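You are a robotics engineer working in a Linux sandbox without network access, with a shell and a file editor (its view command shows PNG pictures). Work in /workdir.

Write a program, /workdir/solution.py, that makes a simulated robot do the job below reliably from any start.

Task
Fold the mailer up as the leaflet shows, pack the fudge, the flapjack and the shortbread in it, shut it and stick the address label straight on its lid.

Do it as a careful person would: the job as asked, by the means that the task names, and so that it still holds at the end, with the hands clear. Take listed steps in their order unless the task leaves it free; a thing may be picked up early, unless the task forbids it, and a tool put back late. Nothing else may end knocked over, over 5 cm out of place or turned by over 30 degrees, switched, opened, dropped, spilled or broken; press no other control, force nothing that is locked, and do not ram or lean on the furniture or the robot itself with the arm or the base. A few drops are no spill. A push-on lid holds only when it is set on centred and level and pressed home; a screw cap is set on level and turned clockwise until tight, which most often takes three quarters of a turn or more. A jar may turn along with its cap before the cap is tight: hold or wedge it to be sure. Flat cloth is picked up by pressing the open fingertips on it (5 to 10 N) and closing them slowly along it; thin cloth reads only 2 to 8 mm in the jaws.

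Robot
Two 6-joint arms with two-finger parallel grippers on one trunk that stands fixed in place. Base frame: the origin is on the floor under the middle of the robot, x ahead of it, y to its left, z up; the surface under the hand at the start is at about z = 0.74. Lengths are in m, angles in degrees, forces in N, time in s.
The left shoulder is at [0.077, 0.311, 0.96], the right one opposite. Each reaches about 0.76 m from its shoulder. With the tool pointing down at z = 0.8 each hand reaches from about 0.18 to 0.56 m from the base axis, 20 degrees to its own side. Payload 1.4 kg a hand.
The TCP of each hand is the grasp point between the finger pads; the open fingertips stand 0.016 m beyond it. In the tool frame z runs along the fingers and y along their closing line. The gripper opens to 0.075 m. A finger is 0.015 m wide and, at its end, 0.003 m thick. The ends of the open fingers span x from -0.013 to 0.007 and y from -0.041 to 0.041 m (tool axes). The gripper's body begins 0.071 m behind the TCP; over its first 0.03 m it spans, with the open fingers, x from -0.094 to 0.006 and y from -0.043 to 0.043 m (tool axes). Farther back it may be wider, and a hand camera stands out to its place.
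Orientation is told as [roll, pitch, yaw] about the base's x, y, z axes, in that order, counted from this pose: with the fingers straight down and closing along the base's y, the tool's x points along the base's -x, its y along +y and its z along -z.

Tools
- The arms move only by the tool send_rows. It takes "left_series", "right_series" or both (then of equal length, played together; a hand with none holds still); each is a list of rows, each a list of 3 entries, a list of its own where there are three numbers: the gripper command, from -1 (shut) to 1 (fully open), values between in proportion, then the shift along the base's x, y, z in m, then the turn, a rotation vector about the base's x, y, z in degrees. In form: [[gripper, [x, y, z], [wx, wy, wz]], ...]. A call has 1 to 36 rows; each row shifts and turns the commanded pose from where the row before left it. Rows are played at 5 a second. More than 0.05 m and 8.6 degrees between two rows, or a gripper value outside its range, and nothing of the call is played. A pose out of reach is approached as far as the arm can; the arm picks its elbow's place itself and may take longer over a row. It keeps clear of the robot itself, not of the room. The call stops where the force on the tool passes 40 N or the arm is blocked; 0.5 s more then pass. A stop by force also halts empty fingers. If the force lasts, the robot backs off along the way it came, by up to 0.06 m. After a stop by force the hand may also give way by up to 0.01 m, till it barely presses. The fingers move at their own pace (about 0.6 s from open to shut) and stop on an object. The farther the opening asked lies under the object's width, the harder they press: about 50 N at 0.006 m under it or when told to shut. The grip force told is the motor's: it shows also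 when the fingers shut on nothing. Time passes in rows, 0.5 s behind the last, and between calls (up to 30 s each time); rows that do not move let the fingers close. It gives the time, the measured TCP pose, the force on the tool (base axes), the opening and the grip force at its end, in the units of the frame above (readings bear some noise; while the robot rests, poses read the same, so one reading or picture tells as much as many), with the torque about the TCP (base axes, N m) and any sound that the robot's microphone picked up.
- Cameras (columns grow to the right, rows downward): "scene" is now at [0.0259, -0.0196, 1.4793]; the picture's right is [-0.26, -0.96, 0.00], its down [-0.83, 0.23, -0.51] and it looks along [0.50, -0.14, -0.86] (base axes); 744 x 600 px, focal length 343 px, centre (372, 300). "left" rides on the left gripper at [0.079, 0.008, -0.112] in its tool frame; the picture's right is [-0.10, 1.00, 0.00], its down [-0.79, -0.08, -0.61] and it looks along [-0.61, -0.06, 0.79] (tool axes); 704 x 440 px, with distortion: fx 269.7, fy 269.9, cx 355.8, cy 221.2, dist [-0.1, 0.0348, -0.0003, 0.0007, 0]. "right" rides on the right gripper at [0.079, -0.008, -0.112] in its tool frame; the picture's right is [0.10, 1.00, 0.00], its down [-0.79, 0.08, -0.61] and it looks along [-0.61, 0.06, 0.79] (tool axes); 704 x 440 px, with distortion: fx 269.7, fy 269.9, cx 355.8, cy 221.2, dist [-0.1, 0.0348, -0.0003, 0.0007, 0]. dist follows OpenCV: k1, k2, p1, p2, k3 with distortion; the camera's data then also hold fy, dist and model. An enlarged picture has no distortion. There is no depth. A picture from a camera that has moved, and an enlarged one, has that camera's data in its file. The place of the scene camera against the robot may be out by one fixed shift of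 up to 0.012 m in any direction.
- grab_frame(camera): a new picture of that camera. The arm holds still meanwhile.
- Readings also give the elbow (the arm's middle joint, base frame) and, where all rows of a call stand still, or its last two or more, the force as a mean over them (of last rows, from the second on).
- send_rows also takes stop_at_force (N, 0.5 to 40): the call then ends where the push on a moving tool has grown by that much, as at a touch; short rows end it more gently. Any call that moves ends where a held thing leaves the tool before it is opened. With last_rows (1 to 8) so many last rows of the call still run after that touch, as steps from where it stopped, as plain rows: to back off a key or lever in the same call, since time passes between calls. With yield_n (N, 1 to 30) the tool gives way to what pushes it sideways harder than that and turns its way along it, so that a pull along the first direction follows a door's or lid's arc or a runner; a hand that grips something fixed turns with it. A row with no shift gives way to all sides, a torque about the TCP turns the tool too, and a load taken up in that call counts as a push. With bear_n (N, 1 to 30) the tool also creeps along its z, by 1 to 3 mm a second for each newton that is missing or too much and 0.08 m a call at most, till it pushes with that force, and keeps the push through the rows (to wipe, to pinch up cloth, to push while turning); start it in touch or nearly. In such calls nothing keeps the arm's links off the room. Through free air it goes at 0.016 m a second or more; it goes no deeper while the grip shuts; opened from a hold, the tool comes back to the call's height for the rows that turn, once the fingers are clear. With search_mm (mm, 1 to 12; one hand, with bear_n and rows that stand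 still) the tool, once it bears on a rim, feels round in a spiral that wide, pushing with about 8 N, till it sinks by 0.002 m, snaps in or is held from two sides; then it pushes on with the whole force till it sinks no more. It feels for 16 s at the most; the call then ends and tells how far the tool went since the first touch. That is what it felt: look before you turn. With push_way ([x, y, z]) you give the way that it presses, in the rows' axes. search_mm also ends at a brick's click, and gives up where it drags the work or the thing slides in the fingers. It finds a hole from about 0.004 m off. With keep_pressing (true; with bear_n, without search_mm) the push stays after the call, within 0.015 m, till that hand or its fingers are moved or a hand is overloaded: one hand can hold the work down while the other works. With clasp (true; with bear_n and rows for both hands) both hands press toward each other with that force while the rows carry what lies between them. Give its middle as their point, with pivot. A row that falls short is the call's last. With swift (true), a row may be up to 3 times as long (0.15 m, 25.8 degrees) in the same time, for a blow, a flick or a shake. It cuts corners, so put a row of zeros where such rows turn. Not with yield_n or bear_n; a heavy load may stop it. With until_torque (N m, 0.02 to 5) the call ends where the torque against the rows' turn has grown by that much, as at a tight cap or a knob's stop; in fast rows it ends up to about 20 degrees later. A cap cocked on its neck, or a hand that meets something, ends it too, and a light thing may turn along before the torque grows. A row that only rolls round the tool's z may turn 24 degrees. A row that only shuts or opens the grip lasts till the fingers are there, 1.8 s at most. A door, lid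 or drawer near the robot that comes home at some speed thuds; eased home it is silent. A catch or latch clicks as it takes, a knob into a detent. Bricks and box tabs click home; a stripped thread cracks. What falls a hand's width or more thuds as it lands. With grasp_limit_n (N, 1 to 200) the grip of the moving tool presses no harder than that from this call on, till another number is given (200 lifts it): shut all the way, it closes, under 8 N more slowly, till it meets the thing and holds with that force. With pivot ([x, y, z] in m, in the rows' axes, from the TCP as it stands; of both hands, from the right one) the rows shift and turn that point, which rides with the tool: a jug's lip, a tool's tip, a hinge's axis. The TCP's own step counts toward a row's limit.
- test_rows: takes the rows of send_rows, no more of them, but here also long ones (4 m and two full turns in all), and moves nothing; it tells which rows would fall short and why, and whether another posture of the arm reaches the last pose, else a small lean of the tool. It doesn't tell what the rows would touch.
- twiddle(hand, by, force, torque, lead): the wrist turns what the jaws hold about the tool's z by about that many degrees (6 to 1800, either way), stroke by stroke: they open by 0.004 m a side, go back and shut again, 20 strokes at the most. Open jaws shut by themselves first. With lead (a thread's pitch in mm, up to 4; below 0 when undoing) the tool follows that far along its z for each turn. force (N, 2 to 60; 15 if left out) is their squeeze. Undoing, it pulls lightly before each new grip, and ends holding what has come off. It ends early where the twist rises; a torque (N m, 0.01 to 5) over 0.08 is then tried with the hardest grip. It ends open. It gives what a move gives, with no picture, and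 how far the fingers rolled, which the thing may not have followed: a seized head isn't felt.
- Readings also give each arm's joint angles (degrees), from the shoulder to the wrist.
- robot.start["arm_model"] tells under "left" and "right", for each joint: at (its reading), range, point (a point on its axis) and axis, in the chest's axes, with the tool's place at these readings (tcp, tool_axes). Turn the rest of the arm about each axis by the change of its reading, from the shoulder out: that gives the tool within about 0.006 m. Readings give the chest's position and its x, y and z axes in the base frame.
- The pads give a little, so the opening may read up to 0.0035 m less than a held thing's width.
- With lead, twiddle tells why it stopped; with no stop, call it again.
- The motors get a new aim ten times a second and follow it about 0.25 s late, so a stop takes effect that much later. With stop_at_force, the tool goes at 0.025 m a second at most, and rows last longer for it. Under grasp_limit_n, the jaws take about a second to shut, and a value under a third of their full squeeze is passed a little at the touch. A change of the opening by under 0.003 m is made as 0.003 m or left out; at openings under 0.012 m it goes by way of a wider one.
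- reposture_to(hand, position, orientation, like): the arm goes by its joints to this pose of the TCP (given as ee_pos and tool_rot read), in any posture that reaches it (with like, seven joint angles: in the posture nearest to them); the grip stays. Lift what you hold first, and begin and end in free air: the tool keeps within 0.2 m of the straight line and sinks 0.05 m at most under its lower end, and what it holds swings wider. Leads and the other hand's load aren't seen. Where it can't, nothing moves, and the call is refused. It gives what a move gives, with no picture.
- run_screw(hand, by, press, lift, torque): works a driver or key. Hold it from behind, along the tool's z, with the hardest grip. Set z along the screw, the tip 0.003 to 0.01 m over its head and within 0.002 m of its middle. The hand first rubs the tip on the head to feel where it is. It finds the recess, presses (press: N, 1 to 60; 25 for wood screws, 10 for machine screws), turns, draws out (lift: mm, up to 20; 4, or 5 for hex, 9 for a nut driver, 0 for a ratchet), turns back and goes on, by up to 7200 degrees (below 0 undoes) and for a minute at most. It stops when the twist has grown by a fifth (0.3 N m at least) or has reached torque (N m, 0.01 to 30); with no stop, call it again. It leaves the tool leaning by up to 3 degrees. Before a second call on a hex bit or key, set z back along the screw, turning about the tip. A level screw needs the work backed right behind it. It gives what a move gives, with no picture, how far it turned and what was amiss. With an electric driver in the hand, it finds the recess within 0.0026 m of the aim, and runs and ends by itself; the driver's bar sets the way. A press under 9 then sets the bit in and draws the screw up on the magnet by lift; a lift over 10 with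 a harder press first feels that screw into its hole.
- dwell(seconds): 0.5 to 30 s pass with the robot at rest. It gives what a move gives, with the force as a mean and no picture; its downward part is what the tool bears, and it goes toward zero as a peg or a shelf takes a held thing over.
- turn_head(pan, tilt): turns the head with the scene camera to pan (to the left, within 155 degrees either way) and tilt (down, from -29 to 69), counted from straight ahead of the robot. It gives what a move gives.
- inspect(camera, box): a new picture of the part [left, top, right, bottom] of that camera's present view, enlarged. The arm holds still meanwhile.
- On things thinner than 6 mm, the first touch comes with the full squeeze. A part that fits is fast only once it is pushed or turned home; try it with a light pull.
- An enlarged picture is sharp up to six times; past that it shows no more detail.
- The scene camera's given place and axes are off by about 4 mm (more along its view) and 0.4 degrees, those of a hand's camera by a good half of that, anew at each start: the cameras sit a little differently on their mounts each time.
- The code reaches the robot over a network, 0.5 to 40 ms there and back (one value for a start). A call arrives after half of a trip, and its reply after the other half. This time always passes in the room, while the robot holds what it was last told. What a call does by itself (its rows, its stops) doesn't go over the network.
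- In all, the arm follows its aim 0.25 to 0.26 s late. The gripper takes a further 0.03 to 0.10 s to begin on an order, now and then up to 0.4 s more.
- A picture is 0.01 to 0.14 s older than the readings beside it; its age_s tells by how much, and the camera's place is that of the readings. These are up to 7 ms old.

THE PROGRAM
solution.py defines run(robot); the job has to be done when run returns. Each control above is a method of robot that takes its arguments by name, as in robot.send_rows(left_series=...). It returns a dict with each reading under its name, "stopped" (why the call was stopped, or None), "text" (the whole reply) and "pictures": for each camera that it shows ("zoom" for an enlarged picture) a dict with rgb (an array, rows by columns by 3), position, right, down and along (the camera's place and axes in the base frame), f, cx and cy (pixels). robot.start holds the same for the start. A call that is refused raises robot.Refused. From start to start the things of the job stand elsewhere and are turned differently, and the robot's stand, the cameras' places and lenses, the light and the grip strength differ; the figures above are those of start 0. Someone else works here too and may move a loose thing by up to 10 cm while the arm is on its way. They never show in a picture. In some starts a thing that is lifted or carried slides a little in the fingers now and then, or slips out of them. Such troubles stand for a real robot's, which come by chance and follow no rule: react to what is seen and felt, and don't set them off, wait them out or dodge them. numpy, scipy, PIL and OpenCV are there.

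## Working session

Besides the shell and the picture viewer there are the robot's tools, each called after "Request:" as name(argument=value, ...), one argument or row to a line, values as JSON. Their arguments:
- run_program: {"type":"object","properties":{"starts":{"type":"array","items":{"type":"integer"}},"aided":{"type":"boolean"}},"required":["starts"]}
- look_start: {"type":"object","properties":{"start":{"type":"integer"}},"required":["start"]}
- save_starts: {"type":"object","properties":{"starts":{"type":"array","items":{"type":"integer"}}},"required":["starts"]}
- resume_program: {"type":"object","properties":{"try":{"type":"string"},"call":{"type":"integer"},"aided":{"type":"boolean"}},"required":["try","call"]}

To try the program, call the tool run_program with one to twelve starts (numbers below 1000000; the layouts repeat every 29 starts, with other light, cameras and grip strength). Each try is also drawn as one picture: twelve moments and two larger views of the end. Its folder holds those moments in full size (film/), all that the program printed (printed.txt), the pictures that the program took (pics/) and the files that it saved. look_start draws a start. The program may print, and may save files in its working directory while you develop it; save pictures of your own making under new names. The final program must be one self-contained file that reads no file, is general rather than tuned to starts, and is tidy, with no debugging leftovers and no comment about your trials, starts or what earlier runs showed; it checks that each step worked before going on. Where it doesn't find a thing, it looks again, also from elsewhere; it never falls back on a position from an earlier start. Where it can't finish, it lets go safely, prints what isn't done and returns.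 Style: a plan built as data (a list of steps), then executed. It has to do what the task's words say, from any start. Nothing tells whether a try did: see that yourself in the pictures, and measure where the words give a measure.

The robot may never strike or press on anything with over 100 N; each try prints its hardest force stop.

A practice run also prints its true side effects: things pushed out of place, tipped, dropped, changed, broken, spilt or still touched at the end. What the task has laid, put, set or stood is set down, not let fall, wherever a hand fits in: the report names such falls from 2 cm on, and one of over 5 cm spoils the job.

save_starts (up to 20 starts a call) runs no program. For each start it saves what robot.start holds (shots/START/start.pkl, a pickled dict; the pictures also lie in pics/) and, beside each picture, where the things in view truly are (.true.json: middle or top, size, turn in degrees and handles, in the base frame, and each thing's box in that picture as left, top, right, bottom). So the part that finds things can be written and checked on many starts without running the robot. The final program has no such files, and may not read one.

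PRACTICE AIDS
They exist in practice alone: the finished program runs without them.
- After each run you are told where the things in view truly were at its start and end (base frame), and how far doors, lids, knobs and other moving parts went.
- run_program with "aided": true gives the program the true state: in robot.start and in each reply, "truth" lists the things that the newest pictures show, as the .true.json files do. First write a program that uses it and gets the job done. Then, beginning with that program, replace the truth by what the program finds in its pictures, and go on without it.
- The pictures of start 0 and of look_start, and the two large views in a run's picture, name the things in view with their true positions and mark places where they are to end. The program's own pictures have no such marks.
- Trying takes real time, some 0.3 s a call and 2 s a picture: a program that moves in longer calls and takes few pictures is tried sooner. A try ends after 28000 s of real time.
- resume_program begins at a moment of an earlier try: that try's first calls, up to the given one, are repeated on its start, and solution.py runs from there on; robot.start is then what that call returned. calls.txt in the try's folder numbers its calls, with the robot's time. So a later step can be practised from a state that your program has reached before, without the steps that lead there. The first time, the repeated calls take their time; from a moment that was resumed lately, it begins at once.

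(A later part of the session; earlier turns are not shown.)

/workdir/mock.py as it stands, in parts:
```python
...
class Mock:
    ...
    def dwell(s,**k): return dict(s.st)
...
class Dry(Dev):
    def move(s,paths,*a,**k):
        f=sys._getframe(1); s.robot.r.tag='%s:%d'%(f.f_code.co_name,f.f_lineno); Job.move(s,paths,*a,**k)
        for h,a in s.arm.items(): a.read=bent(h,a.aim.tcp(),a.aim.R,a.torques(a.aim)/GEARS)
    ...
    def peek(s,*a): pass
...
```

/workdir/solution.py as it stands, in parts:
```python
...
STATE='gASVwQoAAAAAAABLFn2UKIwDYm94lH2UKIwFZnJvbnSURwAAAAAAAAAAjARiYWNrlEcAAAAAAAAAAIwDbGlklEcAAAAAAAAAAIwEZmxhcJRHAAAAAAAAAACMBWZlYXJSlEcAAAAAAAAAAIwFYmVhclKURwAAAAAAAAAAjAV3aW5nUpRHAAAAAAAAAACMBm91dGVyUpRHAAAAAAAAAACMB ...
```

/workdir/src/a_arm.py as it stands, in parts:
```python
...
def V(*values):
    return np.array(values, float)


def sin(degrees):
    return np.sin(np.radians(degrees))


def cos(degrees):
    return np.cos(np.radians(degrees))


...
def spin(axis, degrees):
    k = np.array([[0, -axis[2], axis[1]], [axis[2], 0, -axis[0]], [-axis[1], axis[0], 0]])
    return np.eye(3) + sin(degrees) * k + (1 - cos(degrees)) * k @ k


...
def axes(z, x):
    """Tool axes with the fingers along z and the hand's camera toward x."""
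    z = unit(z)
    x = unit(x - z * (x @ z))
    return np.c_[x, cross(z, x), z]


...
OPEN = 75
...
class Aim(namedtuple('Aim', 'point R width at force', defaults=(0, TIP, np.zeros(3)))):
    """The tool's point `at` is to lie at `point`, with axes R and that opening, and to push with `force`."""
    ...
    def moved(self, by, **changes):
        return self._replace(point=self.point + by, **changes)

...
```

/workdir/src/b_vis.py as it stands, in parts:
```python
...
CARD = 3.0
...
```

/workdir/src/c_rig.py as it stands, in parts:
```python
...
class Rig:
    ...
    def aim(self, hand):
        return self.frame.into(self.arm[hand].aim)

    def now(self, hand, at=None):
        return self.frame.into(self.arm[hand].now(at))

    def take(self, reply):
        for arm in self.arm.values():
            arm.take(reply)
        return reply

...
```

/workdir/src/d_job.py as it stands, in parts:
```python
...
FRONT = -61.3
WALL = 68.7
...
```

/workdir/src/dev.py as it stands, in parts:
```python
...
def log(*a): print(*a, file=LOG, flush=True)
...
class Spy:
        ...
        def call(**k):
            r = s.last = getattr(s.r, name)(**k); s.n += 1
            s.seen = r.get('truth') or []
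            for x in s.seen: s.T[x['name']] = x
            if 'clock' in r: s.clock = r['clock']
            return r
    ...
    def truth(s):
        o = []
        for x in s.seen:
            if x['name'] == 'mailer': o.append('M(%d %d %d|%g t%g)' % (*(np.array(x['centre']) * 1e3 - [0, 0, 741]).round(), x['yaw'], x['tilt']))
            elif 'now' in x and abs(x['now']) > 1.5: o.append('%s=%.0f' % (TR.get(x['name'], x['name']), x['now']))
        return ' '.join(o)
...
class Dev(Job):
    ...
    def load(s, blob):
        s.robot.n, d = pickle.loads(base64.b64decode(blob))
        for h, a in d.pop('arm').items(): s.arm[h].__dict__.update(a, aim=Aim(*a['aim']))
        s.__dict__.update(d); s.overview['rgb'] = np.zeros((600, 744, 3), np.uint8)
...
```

```bash
cd /workdir && cut -c1-260 runs/023_start11/log.txt; tail -2 runs/023_start11/calls.txt
```

```text
23 26s square_up:608 r [-0.   3.3  2.9][ 0.2  0.2 -0.4] F[ 0 -1  2] w74.9/0 lag[0.43, 0.23, 0.64, -0.6, 0.1, -0.02][ 37  25 124  29  86 -56] M(342 -106 0|-85 t0)
24 28s square_up:609 r [ 0.7 -1.6 -1.2][-0.6  0.3 -0.1] F[ 1 -1 11] w74.9/0 lag[0.29, 2.45, 1.34, -1.13, -2.27, 0.19][ 37  28 125  25  86 -57] M(342 -106 0|-85 t0)
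25 29s square_up:610 r [ 0.8 -3.  -1.3][-0.5 -0.1  1. ] F[ 0 -6 10] w74.6/0 lag[-0.58, 2.19, -0.24, -4.25, 0.02, -0.38][ 35  33 118  28  86 -56] M(360 -106 0|-85 t0)
26 31s square_up:611 r [ 0.6 -1.2 -2.7][-0.3 -0.1  0.1] F[ 1 -1 -5] w74.9/0 lag[-0.01, -0.32, -0.29, 0.29, 0.02, 0.13][ 34  22 112  45  86 -56] M(360 -107 0|-85 t0)
27 33s park:508 r [-0.5 -1.2 -2.3][-0.5 -0.3  0.1] F[-1 -3 -4] w0.0/41 lag[-0.36, -0.22, -0.43, 0.18, -0.42, -0.31][ -7  -2 110  71  87 -52] M(360 -107 0|-85 t0)
29   zoom M(360 -107 0|-85 t0)
   fit (352.5 -110.9|-85.5)  q0.69 
== saved square at call 29 33s
30 36s raise_front:623 r [0.  2.5 2.5][-0.1  0.4 -0.6] F[-1 -1  4] w74.9/0 lag[0.56, 0.29, 0.59, -0.69, 0.34, -0.1][ 41  18 137  22  87 -52] M(360 -107 0|-85 t0)
31 37s settle:502 r [-0.7  0.  -0.5][-0.3  0.3  0.1] F[0 1 1] w74.9/0 lag[0.6, 0.13, 0.57, -0.56, 0.66, 0.14][ 42  18 138  21  87 -53] M(360 -107 0|-85 t0)
32 39s raise_front:625 r [-1.1 -2.3 -1.3][-0.5  0.3  0.4] F[ 0  1 11] w74.9/0 lag[0.28, 2.29, 1.56, -0.06, -3.49, 0.24][ 42  21 139  17  87 -53] M(360 -107 1|-85 t0)
33 40s raise_front:628 r [-0.2 -3.1 -1.7][-0.4 -0.   0.3] F[ 0 -2 12] w67.6/8 lag[0.12, 2.22, 1.4, -0.02, -3.67, -0.01][ 42  21 138  18  87 -53] M(359 -106 1|-85 t0)
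34   peek M(359 -106 1|-85 t0)
35 43s raise_front:632 r [ 1.9 -6.4  2.4][-1.3 -1.   1.2] F[ 1 -4 11] w65.0/9 lag[-0.2, 2.29, 0.18, -7.65, -0.05, -2.24][ 28  61  80  86  69 -75] M(360 -106 0|-85 t0) front=52
36   peek M(360 -106 0|-85 t0) front=52
37 46s raise_front:634 r [-0.7 -4.8 -1.1][-1.2  0.   0.6] F[ 0  2 15] w74.9/0 lag[0.21, 2.34, 1.73, -0.97, -3.22, 0.4][ 42  21 139  18  87 -53] M(360 -106 1|-85 t0) front=19
38   peek M(360 -106 1|-85 t0) front=19
39 47s raise_front:628 r [ 0.8 -6.8 -1. ][-1.1 -0.6  0.6] F[ 0 -3 13] w61.9/13 lag[-0.17, 2.37, 1.44, -1.23, -3.44, 0.04][ 42  22 137  19  87 -53] M(358 -106 1|-85 t0) front=19
40   peek M(358 -106 1|-85 t0) front=19
41 50s raise_front:632 r [ 2.8 -7.4  3.4][-1.8 -0.7  1.4] F[ 0 -2 11] w60.8/6 lag[-0.05, 2.18, 0.24, -8.26, -0.02, -1.66][ 28  62  79  86  69 -76] M(358 -106 0|-85 t0) front=71
42   peek M(358 -106 0|-85 t0) front=71
43 53s raise_front:634 r [-0.6 -4.2 -1.3][-0.8  0.   0.5] F[-3  5 11] w74.6/0 lag[0.13, 2.36, 1.48, -0.41, -3.47, 0.21][ 42  21 139  18  87 -53] M(358 -106 1|-85 t0) front=32
44   peek M(358 -106 1|-85 t0) front=32
45 56s raise_front:637 r [  2.  -15.3  -1. ][-2.6 -0.6  0.3] F[-1 -2  8] w22.1/2 lag[-0.38, 2.52, 0.77, -2.99, -1.45, -0.59][ 38  26 130  25  85 -57] M(355 -106 0|-85 t0) front=73
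46   peek M(355 -106 0|-85 t0) front=73
47 58s raise_front:639 r [ 2.4 -1.7  0.2][ 0.3 -1.   0.8] F[-1 -3  4] w2.6/25 lag[0.01, 1.03, 0.04, -1.2, -0.98, -0.33][ 32  40 109  48  78 -65] M(360 -105 1|-85 t0) front=107
48   peek M(360 -105 1|-85 t0) front=107
49 60s raise_front:641 r [ 1.  -2.5 -6. ][-0.6 -0.3  0.5] F[-1 -2 -2] w30.4/0 lag[0.36, -0.48, -0.29, 0.26, 0.35, 0.32][ 37  12 122  46  86 -58] M(366 -104 1|-85 t0) front=54
50 62s park:508 r [0.9 0.8 0.7][ 0.1 -0.1  0.3] F[-3 -8 -4] w0.0/10 lag[0.1, -0.01, 0.19, -0.03, -0.03, 0.42][ -7  -2 109  71  86 -52] M(366 -104 1|-85 t0) front=54
51   zoom M(366 -104 1|-85 t0) front=54
   fit (358.0 -108.3|-85.3) front=81 fearR=-3 q0.56 fearL~1.6
== saved front at call 51 62s
50 62.3 s send_rows
51 62.3 s inspect
```

```bash
cd /workdir
cat > e.py <<'EOF'
def main(g):
    g.box.update(front=54.); h='right'; up=axes(-Z,X)
    def grip(a,w,d=22,x=50): return Aim(V(x,FRONT,1.5)+d*V(0,-cos(a),sin(a)),spin(X,90-a)@up,w)
    def wait(t):
        g.take(g.robot.dwell(seconds=t)); log(g.robot.n,'dwell',t,g.robot.truth())
    wait(10)
    g.move({h:[grip(70,40).moved(100*Z),grip(60,40,80),grip(60,40,15)]}); g.move({h:[grip(60,0,15)]},rest=1,grasp_limit_n=50)
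    for a,t in((107,10),(130,0),(130,10)):
        g.move({h:[grip(b,0,15) for b in np.linspace(70,a,5)]},rest=1)
        if t: wait(t)
        g.move({h:[grip(b,0,15) for b in np.linspace(a,70,5)]},rest=1); g.move({h:[grip(70,50,15)]},rest=2); wait(2); g.move({h:[grip(70,0,15)]},rest=1)
    g.move({h:[grip(70,50,15),grip(70,50,15),grip(70,50,90)]})
    for N,R in((5,up),(14,up),(25,up),(10,axes(-Z,-Y)),(10,spin(X,12)@up)):
        on=Aim(V(30,10,CARD+(8 if R[1,2]>.1 else 0)),R,OPEN); g.move({h:[on.moved(90*Z),on.moved(10*Z)]}); log('N',N)
        g.move({h:[on,on._replace(force=-N*Z)]},step=10,rest=2)
        for d in(V(-20,0,0),V(-20,20,0),V(0,0,0)):
            g.move({h:[on.moved(d,force=-N*Z)]},step=10,rest=2); log('    tip',g.now(h).point)
        g.move({h:[on,on.moved(90*Z)]})
EOF
./mk 023 front; python3 mock.py -110
```

```text
resume 023_start11 51
y0 -110.0 77s
   main:726 {'r j4': 5}
   main:728 {'r j4': 5}
   main:732 {'r table': -13}
   main:734 {'r table': -20}
```

Request:
resume_program(
  try="023_start11",
  call=51,
  aided=true,
)

```text
start 11: the program ran to its end; ended at 180 s after 51 calls; force stops 0; side effects: none; picture: runs/024_start11/film.png
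truly, at the start (base frame, m): mailer middle [0.342, -0.106, 0.741], turned -85.0 degrees; fudge middle [0.335, 0.254, 0.756], turned -86.0 degrees; mailer inside top [0.346, -0.106, 0.743], turned -85.0 degrees; flapjack middle [0.422, 0.264, 0.756], turned -83.0 degrees; shortbread middle [0.508, 0.275, 0.756], turned -80.0 degrees; address label middle [0.362, -0.491, 0.815], turned -59.0 degrees; orange t-shirt middle [0.321, 0.461, 0.751], its own corners (two of the hem, then the upper outer ends) [[0.44, 0.485, 0.753], [0.438, 0.42, 0.749], [0.352, 0.391, 0.749], [0.353, 0.534, 0.751]], the middle of its top edge [0.446, 0.464, 0.748], 27% lying open; mailer front wall middle [0.246, -0.114, 0.741], turned to 0.0 degrees (shut 90.0, open 0.0); mailer right front ear middle [0.257, -0.236, 0.741], turned to -0.0 degrees (shut 90.0, open 0.0); mailer right outer wall middle [0.352, -0.239, 0.741], turned to 0.0 degrees (shut 90.0, open 0.0); mailer right wall top middle [0.355, -0.277, 0.741], turned to 0.0 degrees (shut 90.0, open 0.0); mailer back wall middle [0.438, -0.099, 0.741], turned to -0.0 degrees (shut 90.0, open 0.0); mailer right back ear middle [0.446, -0.221, 0.741], turned to 0.0 degrees (shut 90.0, open 0.0); mailer right inner wall middle [0.358, -0.314, 0.741], turned to 0.0 degrees (shut 90.0, open 0.0); mailer left front ear middle [0.237, 0.008, 0.741], turned to -0.0 degrees (shut 90.0, open 0.0); mailer left outer wall middle [0.331, 0.026, 0.741], turned to 0.0 degrees (shut 90.0, open 0.0)
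truly, at the end (base frame, m): mailer middle [0.368, -0.1, 0.742], turned -85.0 degrees; fudge middle [0.335, 0.254, 0.756], turned -86.0 degrees; mailer inside top [0.372, -0.1, 0.743], turned -85.0 degrees; flapjack middle [0.422, 0.264, 0.756], turned -83.0 degrees; shortbread middle [0.508, 0.275, 0.756], turned -80.0 degrees; address label middle [0.362, -0.491, 0.815], turned -59.0 degrees; mailer front wall middle [0.295, -0.107, 0.774], turned to 69.7 degrees (shut 90.0, open 0.0); mailer right front ear middle [0.307, -0.229, 0.773], turned to 0.0 degrees (shut 90.0, open 0.0); mailer right outer wall middle [0.38, -0.233, 0.742], turned to 0.1 degrees (shut 90.0, open 0.0); mailer back wall middle [0.464, -0.092, 0.742], turned to 0.0 degrees (shut 90.0, open 0.0); mailer right back ear middle [0.474, -0.214, 0.742], turned to 0.3 degrees (shut 90.0, open 0.0); mailer right wall top middle [0.384, -0.27, 0.742], turned to 0.1 degrees (shut 90.0, open 0.0); mailer left front ear middle [0.285, 0.015, 0.773], turned to -0.0 degrees (shut 90.0, open 0.0); mailer left outer wall middle [0.357, 0.032, 0.742], turned to 0.0 degrees (shut 90.0, open 0.0); mailer right inner wall middle [0.387, -0.307, 0.742], turned to 0.1 degrees (shut 90.0, open 0.0); mailer left back ear middle [0.452, 0.03, 0.742], turned to 0.2 degrees (shut 90.0, open 0.0)
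truly, parts that move: mailer front wall turns from 90 (shut) to 0 (open) degrees: 0 at the start, 0 to 127.6 on the way, 69.7 at the end; mailer right front ear turns from 90 (shut) to 0 (open) degrees: -0 at the start, -0 to -0 on the way, 0 at the end; mailer right outer wall turns from 90 (shut) to 0 (open) degrees: 0 at the start, 0 to 0.5 on the way, 0.1 at the end; mailer right wall top turns from 90 (shut) to 0 (open) degrees: 0 at the start, -0.1 to 0.1 on the way, 0.1 at the end; mailer back wall turns from 90 (shut) to 0 (open) degrees: -0 at the start, -0.1 to 1.8 on the way, 0 at the end; mailer right back ear turns from 90 (shut) to 0 (open) degrees: 0 at the start, 0 to 0.3 on the way, 0.3 at the end; mailer right inner wall turns from 90 (shut) to 0 (open) degrees: 0 at the start, -0.1 to 0.1 on the way, 0.1 at the end; mailer left front ear turns from 90 (shut) to 0 (open) degrees: -0 at the start, -0 to -0 on the way, -0 at the end
```

```bash
cd /workdir && cut -c1-200 runs/024_start11/log.txt
```

```text
52 dwell 10 M(366 -104 1|-85 t0) front=54
53 76s main:724 r [ 0.9 -1.1  0.3][ 0.1 -0.2 -0.1] F[ 1 -2  4] w40.0/0 M(366 -104 1|-85 t0) front=54
54 77s main:724 r [-0.   0.2  0.6][ 0.2 -0.1 -0.1] F[ 0 -1  1] w2.1/53 M(366 -104 1|-85 t0) front=59
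55 80s main:726 r [ 0.1 -0.6  2.6][ 0.3 -0.2  0.3] F[ 0 -3  2] w2.1/53 M(367 -103 2|-85 t1) front=104
56 dwell 10 M(367 -103 2|-85 t1) front=104
57 93s main:728 r [0.3 0.7 0.2][-0.4 -0.1  0.4] F[0 1 2] w2.1/53 M(367 -105 0|-85 t0) front=70
58 94s main:728 r [ 0.8  0.9 -0.7][-0.1  0.1  0.3] F[ 0  1 -1] w49.9/0 M(367 -105 0|-85 t0) front=60
59 dwell 2 M(367 -105 0|-85 t0) front=60
60 98s main:728 r [ 1.6  0.8 -0.4][-0.  -0.1  0.1] F[1 0 0] w2.1/54 M(367 -105 1|-85 t0) front=70
61 101s main:726 r [-0.7 -0.9  4.2][-0.   0.  -0.1] F[ 4 -9  4] w2.1/53 M(367 -102 2|-85 t2) front=127 back=2
62 104s main:728 r [ 0.3  0.7 -0.2][-0.6 -0.1  0. ] F[-1  1 -1] w2.1/53 M(367 -105 0|-85 t0) front=70
63 106s main:728 r [ 0.   0.5 -0.3][-0.5 -0.1 -0.1] F[-1  0  0] w49.9/0 M(367 -105 1|-85 t0) front=67
64 dwell 2 M(367 -105 1|-85 t0) front=67
65 110s main:728 r [ 0.1  0.6 -0.3][-0.4 -0.1 -0.1] F[0 2 1] w2.1/53 M(367 -105 0|-85 t0) front=70
66 113s main:726 r [-0.9 -0.1  3.7][ 0.1 -0.1 -0.1] F[ 1 -3  1] w2.1/53 M(368 -102 2|-85 t1) front=128
67 dwell 10 M(368 -102 2|-85 t1) front=128
68 127s main:728 r [ 1.3  1.1 -0. ][-0.2 -0.   0.3] F[ 1  1 -5] w2.1/53 M(367 -106 1|-85 t0) front=70
69 128s main:728 r [ 2.4 -0.4 -0.1][-0.3 -0.2 -0.1] F[ 0  1 -1] w49.9/0 M(367 -106 1|-85 t0) front=70
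70 dwell 2 M(367 -106 1|-85 t0) front=70
71 132s main:728 r [2.3 0.7 0.2][ 0.  -0.3 -0.1] F[0 0 0] w2.1/53 M(367 -106 1|-85 t0) front=70
72 134s main:729 r [ 2.4 -0.9 -2.2][-0.2  0.1  0.1] F[ 3  0 -2] w49.7/0 M(367 -106 0|-85 t0) front=70
73 136s main:731 r [-1.   4.1  3.5][ 0.5 -0.2  0.1] F[-1 -3  3] w74.9/0 M(367 -106 0|-85 t0) front=70
N 5
74 137s main:732 r [ 0.3 -0.1 -0.9][-0.4 -0.3  0. ] F[ 2 -2  3] w74.9/0 M(367 -106 0|-85 t0) front=70
75 138s main:734 r [10.5 -1.3 -0.7][-0.4 -1.7 -0.8] F[ 2 -2  3] w74.9/0 M(367 -102 0|-85 t0) front=70
    tip [20.5  8.7  2.3]
76 140s main:734 r [ 11.2 -16.1   0.7][-2.9 -3.  -0.7] F[ 2 -5  6] w74.6/0 M(369 -100 0|-85 t0) front=70
    tip [21.2 13.9  3.7]
77 141s main:734 r [-6.6  3.5 -0.6][0.3 0.4 0.3] F[-5  3  4] w74.6/0 M(369 -100 0|-85 t0) front=70
    tip [23.4 13.5  2.4]
78 142s main:735 r [ 1.9  1.2 -1.7][-0.4 -0.  -0.1] F[ 0  0 -1] w74.9/0 M(369 -100 1|-85 t0) front=70
79 144s main:731 r [1.2 3.3 2.9][ 0.4  0.2 -0.1] F[ 1 -4  3] w74.9/0 M(369 -100 1|-85 t0) front=70
N 14
80 145s main:732 r [ 1.2 -0.4 -1.5][-0.5  0.  -0.1] F[ 0 -2 12] w74.6/0 M(369 -101 0|-85 t0) front=70
81 146s main:734 r [18.1 -1.  -1.6][-0.5 -2.5 -0.8] F[ 5 -2 13] w74.9/0 M(369 -101 0|-85 t0) front=70
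    tip [28.1  9.   1.4]
82 148s main:734 r [ 19.8 -19.7   0.5][-3.8 -4.5 -0.9] F[ 2 -5 14] w74.4/0 M(369 -101 0|-85 t0) front=70
    tip [29.8 10.3  3.5]
83 149s main:734 r [ 1.4  0.1 -2. ][-0.2 -1.  -0.4] F[-3  3 12] w74.6/0 M(369 -101 0|-85 t0) front=70
    tip [31.4 10.1  1. ]
84 150s main:735 r [ 3.   0.4 -4.1][-0.3 -0.6  0.1] F[ 0 -2 -5] w74.9/0 M(369 -101 0|-85 t0) front=70
85 152s main:731 r [0.6 2.4 1.4][ 0.7 -0.1  0.2] F[0 1 3] w74.9/0 M(369 -101 0|-85 t0) front=70
N 25
86 153s main:732 r [ 1.4 -0.6 -2.7][-0.4 -0.1  0. ] F[ 0 -2 22] w74.9/0 M(369 -101 0|-85 t0) front=70
87 155s main:734 r [18.5 -1.4 -2.4][-0.5 -3.4  0.2] F[ 4  0 22] w74.9/0 M(369 -101 0|-85 t0) front=70
    tip [28.5  8.6  0.6]
88 156s main:734 r [ 20.7 -19.3  -0.7][-3.3 -5.1 -0.1] F[ 2 -5 25] w74.4/0 M(369 -101 0|-85 t0) front=70
    tip [30.7 10.7  2.3]
89 157s main:734 r [ 2.2 -1.8 -3.4][-0.6 -1.3 -0.2] F[-3  2 22] w74.6/0 M(369 -101 0|-85 t0) front=70
    tip [32.2  8.2 -0.4]
90 159s main:735 r [ 4.2  2.  -3.1][ 0.1 -0.8  0. ] F[-1  2 -3] w74.9/0 M(369 -101 0|-85 t0) front=70
91 163s main:731 r [0.1 1.4 1.6][ 0.2 -0.3  0.3] F[0 0 3] w74.9/0 M(369 -101 0|-85 t0) front=70
N 10
92 164s main:732 r [ 1.  -0.5 -1. ][-0.1 -0.2  0.2] F[ 0 -1  9] w74.6/0 M(369 -101 0|-85 t0) front=70
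93 165s main:734 r [17.  -1.9  0.4][-0.8 -2.4 -0.2] F[ 5 -1 10] w74.4/0 M(369 -100 0|-85 t0) front=70
    tip [27.   8.1  3.4]
94 167s main:734 r [ 17.7 -20.2   1.3][-4.6 -3.3  0.7] F[ 3 -3 11] w74.4/0 M(369 -100 0|-85 t0) front=70
    tip [27.7  9.8  4.3]
95 168s main:734 r [ 0.6 -0.3 -0.9][-0.9 -0.4  0.3] F[-1  5  8] w74.6/0 M(369 -100 0|-85 t0) front=70
    tip [30.6  9.7  2.1]
96 169s main:735 r [ 0.3 -0.2 -3.9][-0.6 -0.2  0.2] F[ 1  0 -2] w74.9/0 M(369 -100 0|-85 t0) front=70
97 173s main:731 r [-1.1  2.8  1.8][ 0.3  0.2 -0. ] F[-4  7 -2] w74.9/0 M(369 -100 0|-85 t0) front=70
N 10
98 174s main:732 r [ 0.4 -1.3 -2. ][-0.5  0.5 -0.1] F[-1  1 12] w74.6/0 M(369 -100 0|-85 t0) front=70
99 176s main:734 r [17.4 -2.5 -1.5][-0.8 -2.5 -0. ] F[4 0 8] w74.6/0 M(368 -100 0|-85 t0) front=70
    tip [27.4  7.5  9.5]
100 177s main:734 r [ 19.  -20.6  -4. ][-4.  -3.7 -0. ] F[ 1 -3 11] w74.6/0 M(368 -100 0|-85 t0) front=70
    tip [29.   9.4  7. ]
101 179s main:734 r [ 0.4 -1.1 -1.4][-0.6 -0.1  0. ] F[-2  2  9] w74.6/0 M(368 -100 0|-85 t0) front=70
    tip [30.4  8.9  9.6]
102 180s main:735 r [ 0.6 -0.2 -5.3][-0.3 -0.4  0.2] F[ 2 -1 -3] w74.9/0 M(368 -100 1|-85 t0) front=70
```

```bash
cd /workdir
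cat > e.py <<'EOF'
def main(g):
    g.box.update(front=54.); h='right'; up=axes(-Z,X)
    def u(a): return V(0,-cos(a),sin(a))
    def grip(a,w,d=40,x=55): return Aim(V(x,FRONT,1.5)+d*u(a),spin(X,90-a)@up,w)
    def wait(t):
        g.take(g.robot.dwell(seconds=t)); log(g.robot.n,'dwell',t,g.robot.truth())
    g.move({h:[grip(70,40).moved(100*Z),grip(60,40,80),grip(60,40)]}); g.move({h:[grip(60,0)]},rest=1,grasp_limit_n=50)
    b=60
    for a,t in((130,3),(130,10),(130,30)):
        g.move({h:[grip(c,0) for c in np.linspace(b,a,5)]},rest=1)
        wait(t); b=88
        g.move({h:[grip(c,0) for c in np.linspace(a,b,3)]},rest=1); g.move({h:[grip(b,60)]},rest=2); wait(1); g.move({h:[grip(b,0)]},rest=1)
    def fork(a,f,d=16,F=0,w=None):
        gp=d*sin(a-f)+3*cos(a-f)+1 if w is None else w
        return Aim(V(55,FRONT,1.5)+(WALL-d)*u(a)+1.5*u(a-90),spin(X,90-f)@up,gp,V(-2,gp/2,16),-F*Z)
    g.move({h:[grip(b,30),grip(b,30,52.7)]},rest=1); g.move({h:[grip(b,0,52.7)]},rest=1)
    g.move({h:[grip(c,0,52.7) for c in np.linspace(b,130,4)]},rest=1)
    g.move({h:[fork(130,130,F=6,w=0)]},rest=1)
    g.move({h:[fork(135,128,F=7,w=14),fork(142,122,F=7,w=14),fork(150,115,F=7,w=14)]},rest=1); g.peek(h)
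    g.move({h:[fork(158,105,F=8),fork(168,95,F=8)]},rest=1); g.peek(h); wait(3)
    g.move({h:[fork(a,90,F=f,w=30) for a,f in((160,5),(145,3),(130,1),(115,0),(100,0),(85,0),(70,0))]},rest=1); wait(2)
    g.move({h:[g.aim(h).moved(60*Z)]}); wait(10)
EOF
./mk 023 front; python3 mock.py -110
```

```text
resume 023_start11 51
y0 -110.0 38s
   main:727 {'r j4': -1}
   main:729 {'r j4': -1}
   main:734 {'r j4': -4}
   main:735 {'r j4': -1}
   main:736 {'r j4': 2}
```

Request:
resume_program(
  try="023_start11",
  call=51,
  aided=true,
)

```text
start 11: the program ran to its end; ended at 167 s after 33 calls; force stops 0; side effects: none; picture: runs/025_start11/film.png
truly, at the start (base frame, m): mailer middle [0.342, -0.106, 0.741], turned -85.0 degrees; fudge middle [0.335, 0.254, 0.756], turned -86.0 degrees; mailer inside top [0.346, -0.106, 0.743], turned -85.0 degrees; flapjack middle [0.422, 0.264, 0.756], turned -83.0 degrees; shortbread middle [0.508, 0.275, 0.756], turned -80.0 degrees; address label middle [0.362, -0.491, 0.815], turned -59.0 degrees; orange t-shirt middle [0.321, 0.461, 0.751], its own corners (two of the hem, then the upper outer ends) [[0.44, 0.485, 0.753], [0.438, 0.42, 0.749], [0.352, 0.391, 0.749], [0.353, 0.534, 0.751]], the middle of its top edge [0.446, 0.464, 0.748], 27% lying open; mailer front wall middle [0.246, -0.114, 0.741], turned to 0.0 degrees (shut 90.0, open 0.0); mailer right front ear middle [0.257, -0.236, 0.741], turned to -0.0 degrees (shut 90.0, open 0.0); mailer right outer wall middle [0.352, -0.239, 0.741], turned to 0.0 degrees (shut 90.0, open 0.0); mailer right wall top middle [0.355, -0.277, 0.741], turned to 0.0 degrees (shut 90.0, open 0.0); mailer back wall middle [0.438, -0.099, 0.741],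 turned to -0.0 degrees (shut 90.0, open 0.0); mailer right back ear middle [0.446, -0.221, 0.741], turned to 0.0 degrees (shut 90.0, open 0.0); mailer right inner wall middle [0.358, -0.314, 0.741], turned to 0.0 degrees (shut 90.0, open 0.0); mailer left front ear middle [0.237, 0.008, 0.741], turned to -0.0 degrees (shut 90.0, open 0.0); mailer left outer wall middle [0.331, 0.026, 0.741], turned to 0.0 degrees (shut 90.0, open 0.0)
truly, at the end (base frame, m): mailer middle [0.38, -0.102, 0.742], turned -84.0 degrees; fudge middle [0.335, 0.254, 0.756], turned -86.0 degrees; mailer inside top [0.384, -0.101, 0.743], turned -84.0 degrees; flapjack middle [0.422, 0.264, 0.756], turned -83.0 degrees; shortbread middle [0.508, 0.275, 0.756], turned -80.0 degrees; address label middle [0.362, -0.491, 0.815], turned -59.0 degrees; mailer front wall middle [0.312, -0.109, 0.775], turned to 78.2 degrees (shut 90.0, open 0.0); mailer right front ear middle [0.324, -0.231, 0.774], turned to -1.4 degrees (shut 90.0, open 0.0); mailer right outer wall middle [0.394, -0.234, 0.742], turned to 0.0 degrees (shut 90.0, open 0.0); mailer right wall top middle [0.397, -0.272, 0.742], turned to 0.1 degrees (shut 90.0, open 0.0); mailer left front ear middle [0.3, 0.013, 0.774], turned to -1.4 degrees (shut 90.0, open 0.0); mailer right inner wall middle [0.401, -0.309, 0.742], turned to 0.1 degrees (shut 90.0, open 0.0); mailer back wall middle [0.476, -0.092, 0.742], turned to -0.0 degrees (shut 90.0, open 0.0); mailer right back ear middle [0.487, -0.214, 0.742], turned to 0.3 degrees (shut 90.0, open 0.0); mailer left outer wall middle [0.367, 0.03, 0.742], turned to 0.0 degrees (shut 90.0, open 0.0); orange t-shirt middle [0.321, 0.461, 0.751], its own corners (two of the hem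, then the upper outer ends) [[0.44, 0.485, 0.753], [0.438, 0.42, 0.749], [0.352, 0.391, 0.749], [0.353, 0.534, 0.751]], the middle of its top edge [0.446, 0.464, 0.748], 27% lying open
truly, parts that move: mailer front wall turns from 90 (shut) to 0 (open) degrees: 0 at the start, 0 to 134.6 on the way, 78.2 at the end; mailer right front ear turns from 90 (shut) to 0 (open) degrees: -0 at the start, -1.4 to -0 on the way, -1.4 at the end; mailer right outer wall turns from 90 (shut) to 0 (open) degrees: 0 at the start, 0 to 0.3 on the way, 0 at the end; mailer right wall top turns from 90 (shut) to 0 (open) degrees: 0 at the start, 0 to 0.1 on the way, 0.1 at the end; mailer back wall turns from 90 (shut) to 0 (open) degrees: -0 at the start, -0.1 to 1.6 on the way, -0 at the end; mailer right back ear turns from 90 (shut) to 0 (open) degrees: 0 at the start, 0 to 0.3 on the way, 0.3 at the end; mailer right inner wall turns from 90 (shut) to 0 (open) degrees: 0 at the start, 0 to 0.1 on the way, 0.1 at the end; mailer left front ear turns from 90 (shut) to 0 (open) degrees: -0 at the start, -1.4 to -0 on the way, -1.4 at the end
```

```bash
cd /workdir && cut -c1-200 runs/025_start11/log.txt
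```

```text
52 66s main:724 r [-0.1  0.7  1.2][ 0.4  0.1 -0. ] F[-1 -3  5] w40.0/0 M(366 -104 1|-85 t0) front=54
53 67s main:724 r [-0.6  0.9  1.3][ 0.5  0.2 -0. ] F[ 1 -1  3] w2.3/53 M(367 -104 1|-85 t1) front=59
54 70s main:727 r [-0.3 -0.5  4. ][-0.2  0.2  0.1] F[ 0 -4  1] w2.3/53 M(367 -103 2|-85 t2) front=128
55 dwell 3 M(367 -103 2|-85 t2) front=128
56 76s main:729 r [ 0.1  0.4 -0.8][-0.5  0.2  0.4] F[0 2 0] w2.3/53 M(366 -105 0|-85 t0) front=88
57 77s main:729 r [ 1.2  0.2 -0.6][-0.4  0.   0.2] F[0 1 0] w60.3/0 M(366 -105 1|-85 t0) front=72
58 dwell 1 M(366 -105 1|-85 t0) front=72
59 80s main:729 r [ 1.5 -0.5 -0.7][-0.4 -0.1 -0.1] F[0 1 1] w2.3/53 M(366 -106 1|-85 t0) front=88
60 82s main:727 r [-1.8 -1.5  4.7][-0.2  0.   0.2] F[0 0 2] w2.3/53 M(367 -103 3|-85 t2) front=128 back=2
61 dwell 10 M(367 -103 2|-85 t2) front=128 back=2
62 95s main:729 r [1.4 0.3 0.4][-0.5 -0.1  0.2] F[-2  5  0] w2.3/53 M(366 -106 1|-85 t0) front=88
63 96s main:729 r [ 2.1 -0.9 -0.1][-0.5  0.   0.1] F[-1  2 -1] w60.3/0 M(366 -106 1|-85 t0) front=75
64 dwell 1 M(366 -106 1|-85 t0) front=75
65 99s main:729 r [ 2.3 -1.7  0.8][-0.6 -0.2  0. ] F[-1  2  0] w2.3/53 M(365 -106 1|-85 t0) front=88
66 102s main:727 r [-1.3 -0.5  3.7][ 0.1 -0.1  0.1] F[ 3 -8  1] w2.3/53 M(367 -102 2|-85 t1) front=128
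67 dwell 30 M(367 -102 1|-85 t1) front=128
68 134s main:729 r [0.4 0.2 0.2][-0.8 -0.2 -0.1] F[-1  1  1] w2.3/53 M(366 -104 1|-85 t0) front=88
69 136s main:729 r [ 0.7  0.3 -0.1][-0.4 -0.2  0. ] F[-1  1  0] w60.3/0 M(366 -104 1|-85 t0) front=76
70 dwell 1 M(366 -104 1|-85 t0) front=76
71 139s main:729 r [ 0.7  0.  -0.3][-0.3 -0.3 -0.1] F[-1  2  0] w2.3/53 M(367 -104 1|-85 t0) front=88
72 140s main:733 r [ 1.6 -0.9 -1.9][-0.2 -0.3 -0.1] F[ 0  0 -3] w30.4/0 M(367 -104 1|-85 t0) front=76
73 141s main:733 r [ 2.4 -2.5 -0.7][-0.9 -0.4 -0.1] F[ 0 -1  0] w2.6/53 M(363 -105 1|-85 t0) front=89
74 144s main:734 r [0.9 0.  2.7][ 0.5 -0.3  0.3] F[  4 -13   2] w2.6/53 M(368 -101 1|-85 t1) front=128
75 145s main:735 r [1.  0.4 0.7][ 0.1 -0.3  0.5] F[ 0 -3  5] w2.6/53 M(368 -101 0|-85 t0) front=129
76 146s main:736 r [  1.6 -15.1   2.4][-4.2 -0.  -0.2] F[0 2 4] w13.8/1 M(368 -101 0|-85 t0) front=135
77   peek M(368 -101 0|-85 t0) front=135
78 148s main:737 r [  3.3 -26.1  11.5][-6.3 -0.3 -0.7] F[-1  1 14] w18.5/8 M(368 -101 0|-85 t0) front=131
79   peek M(368 -101 0|-85 t0) front=131
80 dwell 3 M(368 -101 0|-85 t0) front=131
81 153s main:738 r [-1.  -1.7 -0.5][-0.5  0.3  0.1] F[-1  3 -2] w30.4/0 M(380 -102 1|-84 t0) front=78
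82 dwell 2 M(380 -102 1|-84 t0) front=78
83 157s main:739 r [ 0.5 -0.7 -1.4][-0.6  0.3 -0.1] F[ 1 -1 -6] w30.4/0 M(380 -102 1|-84 t0) front=78
84 dwell 10 M(380 -102 1|-84 t0) front=78
```

```bash
cd /workdir
cat > lay.py <<'EOF'
import json,numpy as np
def things(n):
    T={}
    for c in('scene','left','right'):
        for x in json.load(open(f'/workdir/shots/{n}/pics/000_{c}.true.json'))['things']: T[x['name']]=x
    return T
def rectp(c,yaw,sx,sy):
    a=np.radians(yaw); e=np.array([[np.cos(a),np.sin(a)],[-np.sin(a),np.cos(a)]]); u=np.linspace(-.5,.5,41)
    P=np.array([(x*sx,y*sy) for x in u for y in u]); return np.array(c)+P@e
def obst(n):
    T=things(n); f=T['flapjack']; l=T['address label']; a=np.radians(l['yaw'])
    return rectp(np.array(f['centre'][:2])*1e3,f['yaw'],120,260),rectp(np.array(l['centre'][:2])*1e3+38*np.array([-np.sin(a),np.cos(a)]),l['yaw'],120,118),T
if __name__=='__main__':
  for n in range(20):
    B,F,T=obst(n); o=[]
    for x0 in(345,368):
        b=B[abs(B[:,0]-x0)<66]; f=F[abs(F[:,0]-x0)<66]
        o.append((round(f[:,1].max()+245) if len(f) else None,round(b[:,1].min()-245) if len(b) else None))
    print(n,[int(v*1e3) for v in T['mailer']['centre'][:2]],T['mailer']['yaw'],o,'feeder ymax %d xmin %d, board ymin %d'%(F[:,1].max(),F[:,0].min(),B[:,1].min()))
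EOF
python3 lay.py
```

```text
0 [452, -91] -61.0 [(None, -40), (-189, -42)] feeder ymax -380 xmin 432, board ymin 185
1 [474, 14] -123.0 [(-91, -23), (-32, -23)] feeder ymax -226 xmin 409, board ymin 221
2 [441, -147] -88.0 [(-226, -88), (-212, -91)] feeder ymax -406 xmin 410, board ymin 128
3 [343, -25] -63.0 [(-78, 29), (-77, 18)] feeder ymax -321 xmin 360, board ymin 237
4 [440, -2] -61.0 [(None, None), (None, None)] feeder ymax -284 xmin 439, board ymin 220
5 [383, -176] -106.0 [(-197, -114), (-197, -114)] feeder ymax -442 xmin 381, board ymin 131
6 [367, -17] -59.0 [(-41, -13), (-34, -14)] feeder ymax -277 xmin 325, board ymin 227
7 [361, -134] -96.0 [(-232, -132), (-225, -138)] feeder ymax -459 xmin 350, board ymin 88
8 [342, -12] -87.0 [(-66, 15), (-66, 17)] feeder ymax -310 xmin 303, board ymin 249
9 [391, -34] -115.0 [(None, -24), (-102, -24)] feeder ymax -347 xmin 413, board ymin 221
10 [353, 26] -94.0 [(-16, 27), (-16, 27)] feeder ymax -261 xmin 295, board ymin 271
11 [342, -106] -85.0 [(-148, -56), (-145, -56)] feeder ymax -389 xmin 313, board ymin 188
12 [430, -20] -58.0 [(-107, -12), (-84, -12)] feeder ymax -328 xmin 389, board ymin 233
13 [420, -96] -61.0 [(-99, -30), (-83, -30)] feeder ymax -327 xmin 365, board ymin 214
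14 [387, -96] -108.0 [(-182, -83), (-182, -81)] feeder ymax -426 xmin 366, board ymin 161
15 [335, -140] -68.0 [(-170, -76), (-169, -78)] feeder ymax -414 xmin 297, board ymin 157
16 [325, 14] -120.0 [(70, 113), (70, 113)] feeder ymax -175 xmin 275, board ymin 356
17 [357, 38] -105.0 [(-28, 76), (-28, 70)] feeder ymax -272 xmin 367, board ymin 275
18 [356, -34] -85.0 [(-124, -14), (-124, -14)] feeder ymax -368 xmin 304, board ymin 231
19 [400, -84] -85.0 [(-174, -52), (-111, -55)] feeder ymax -356 xmin 405, board ymin 171
```

```bash
cd /workdir; ls; wc -l src/*
```

```text
d.py
e.py
fitarm.py
fitbody.py
geo.py
kin.py
lay.py
lib0.py
lib1.py
mk
mock.py
mont.py
ops.py
pics
rect.py
runs
shots
solution.py
spheres.npy
src
start0
t1.py
t2.py
t3.py
t4.py
tail.py
vis.py
vt.py
  175 src/a_arm.py
  247 src/b_vis.py
  158 src/c_rig.py
   66 src/d_job.py
   71 src/dev.py
  717 total
```

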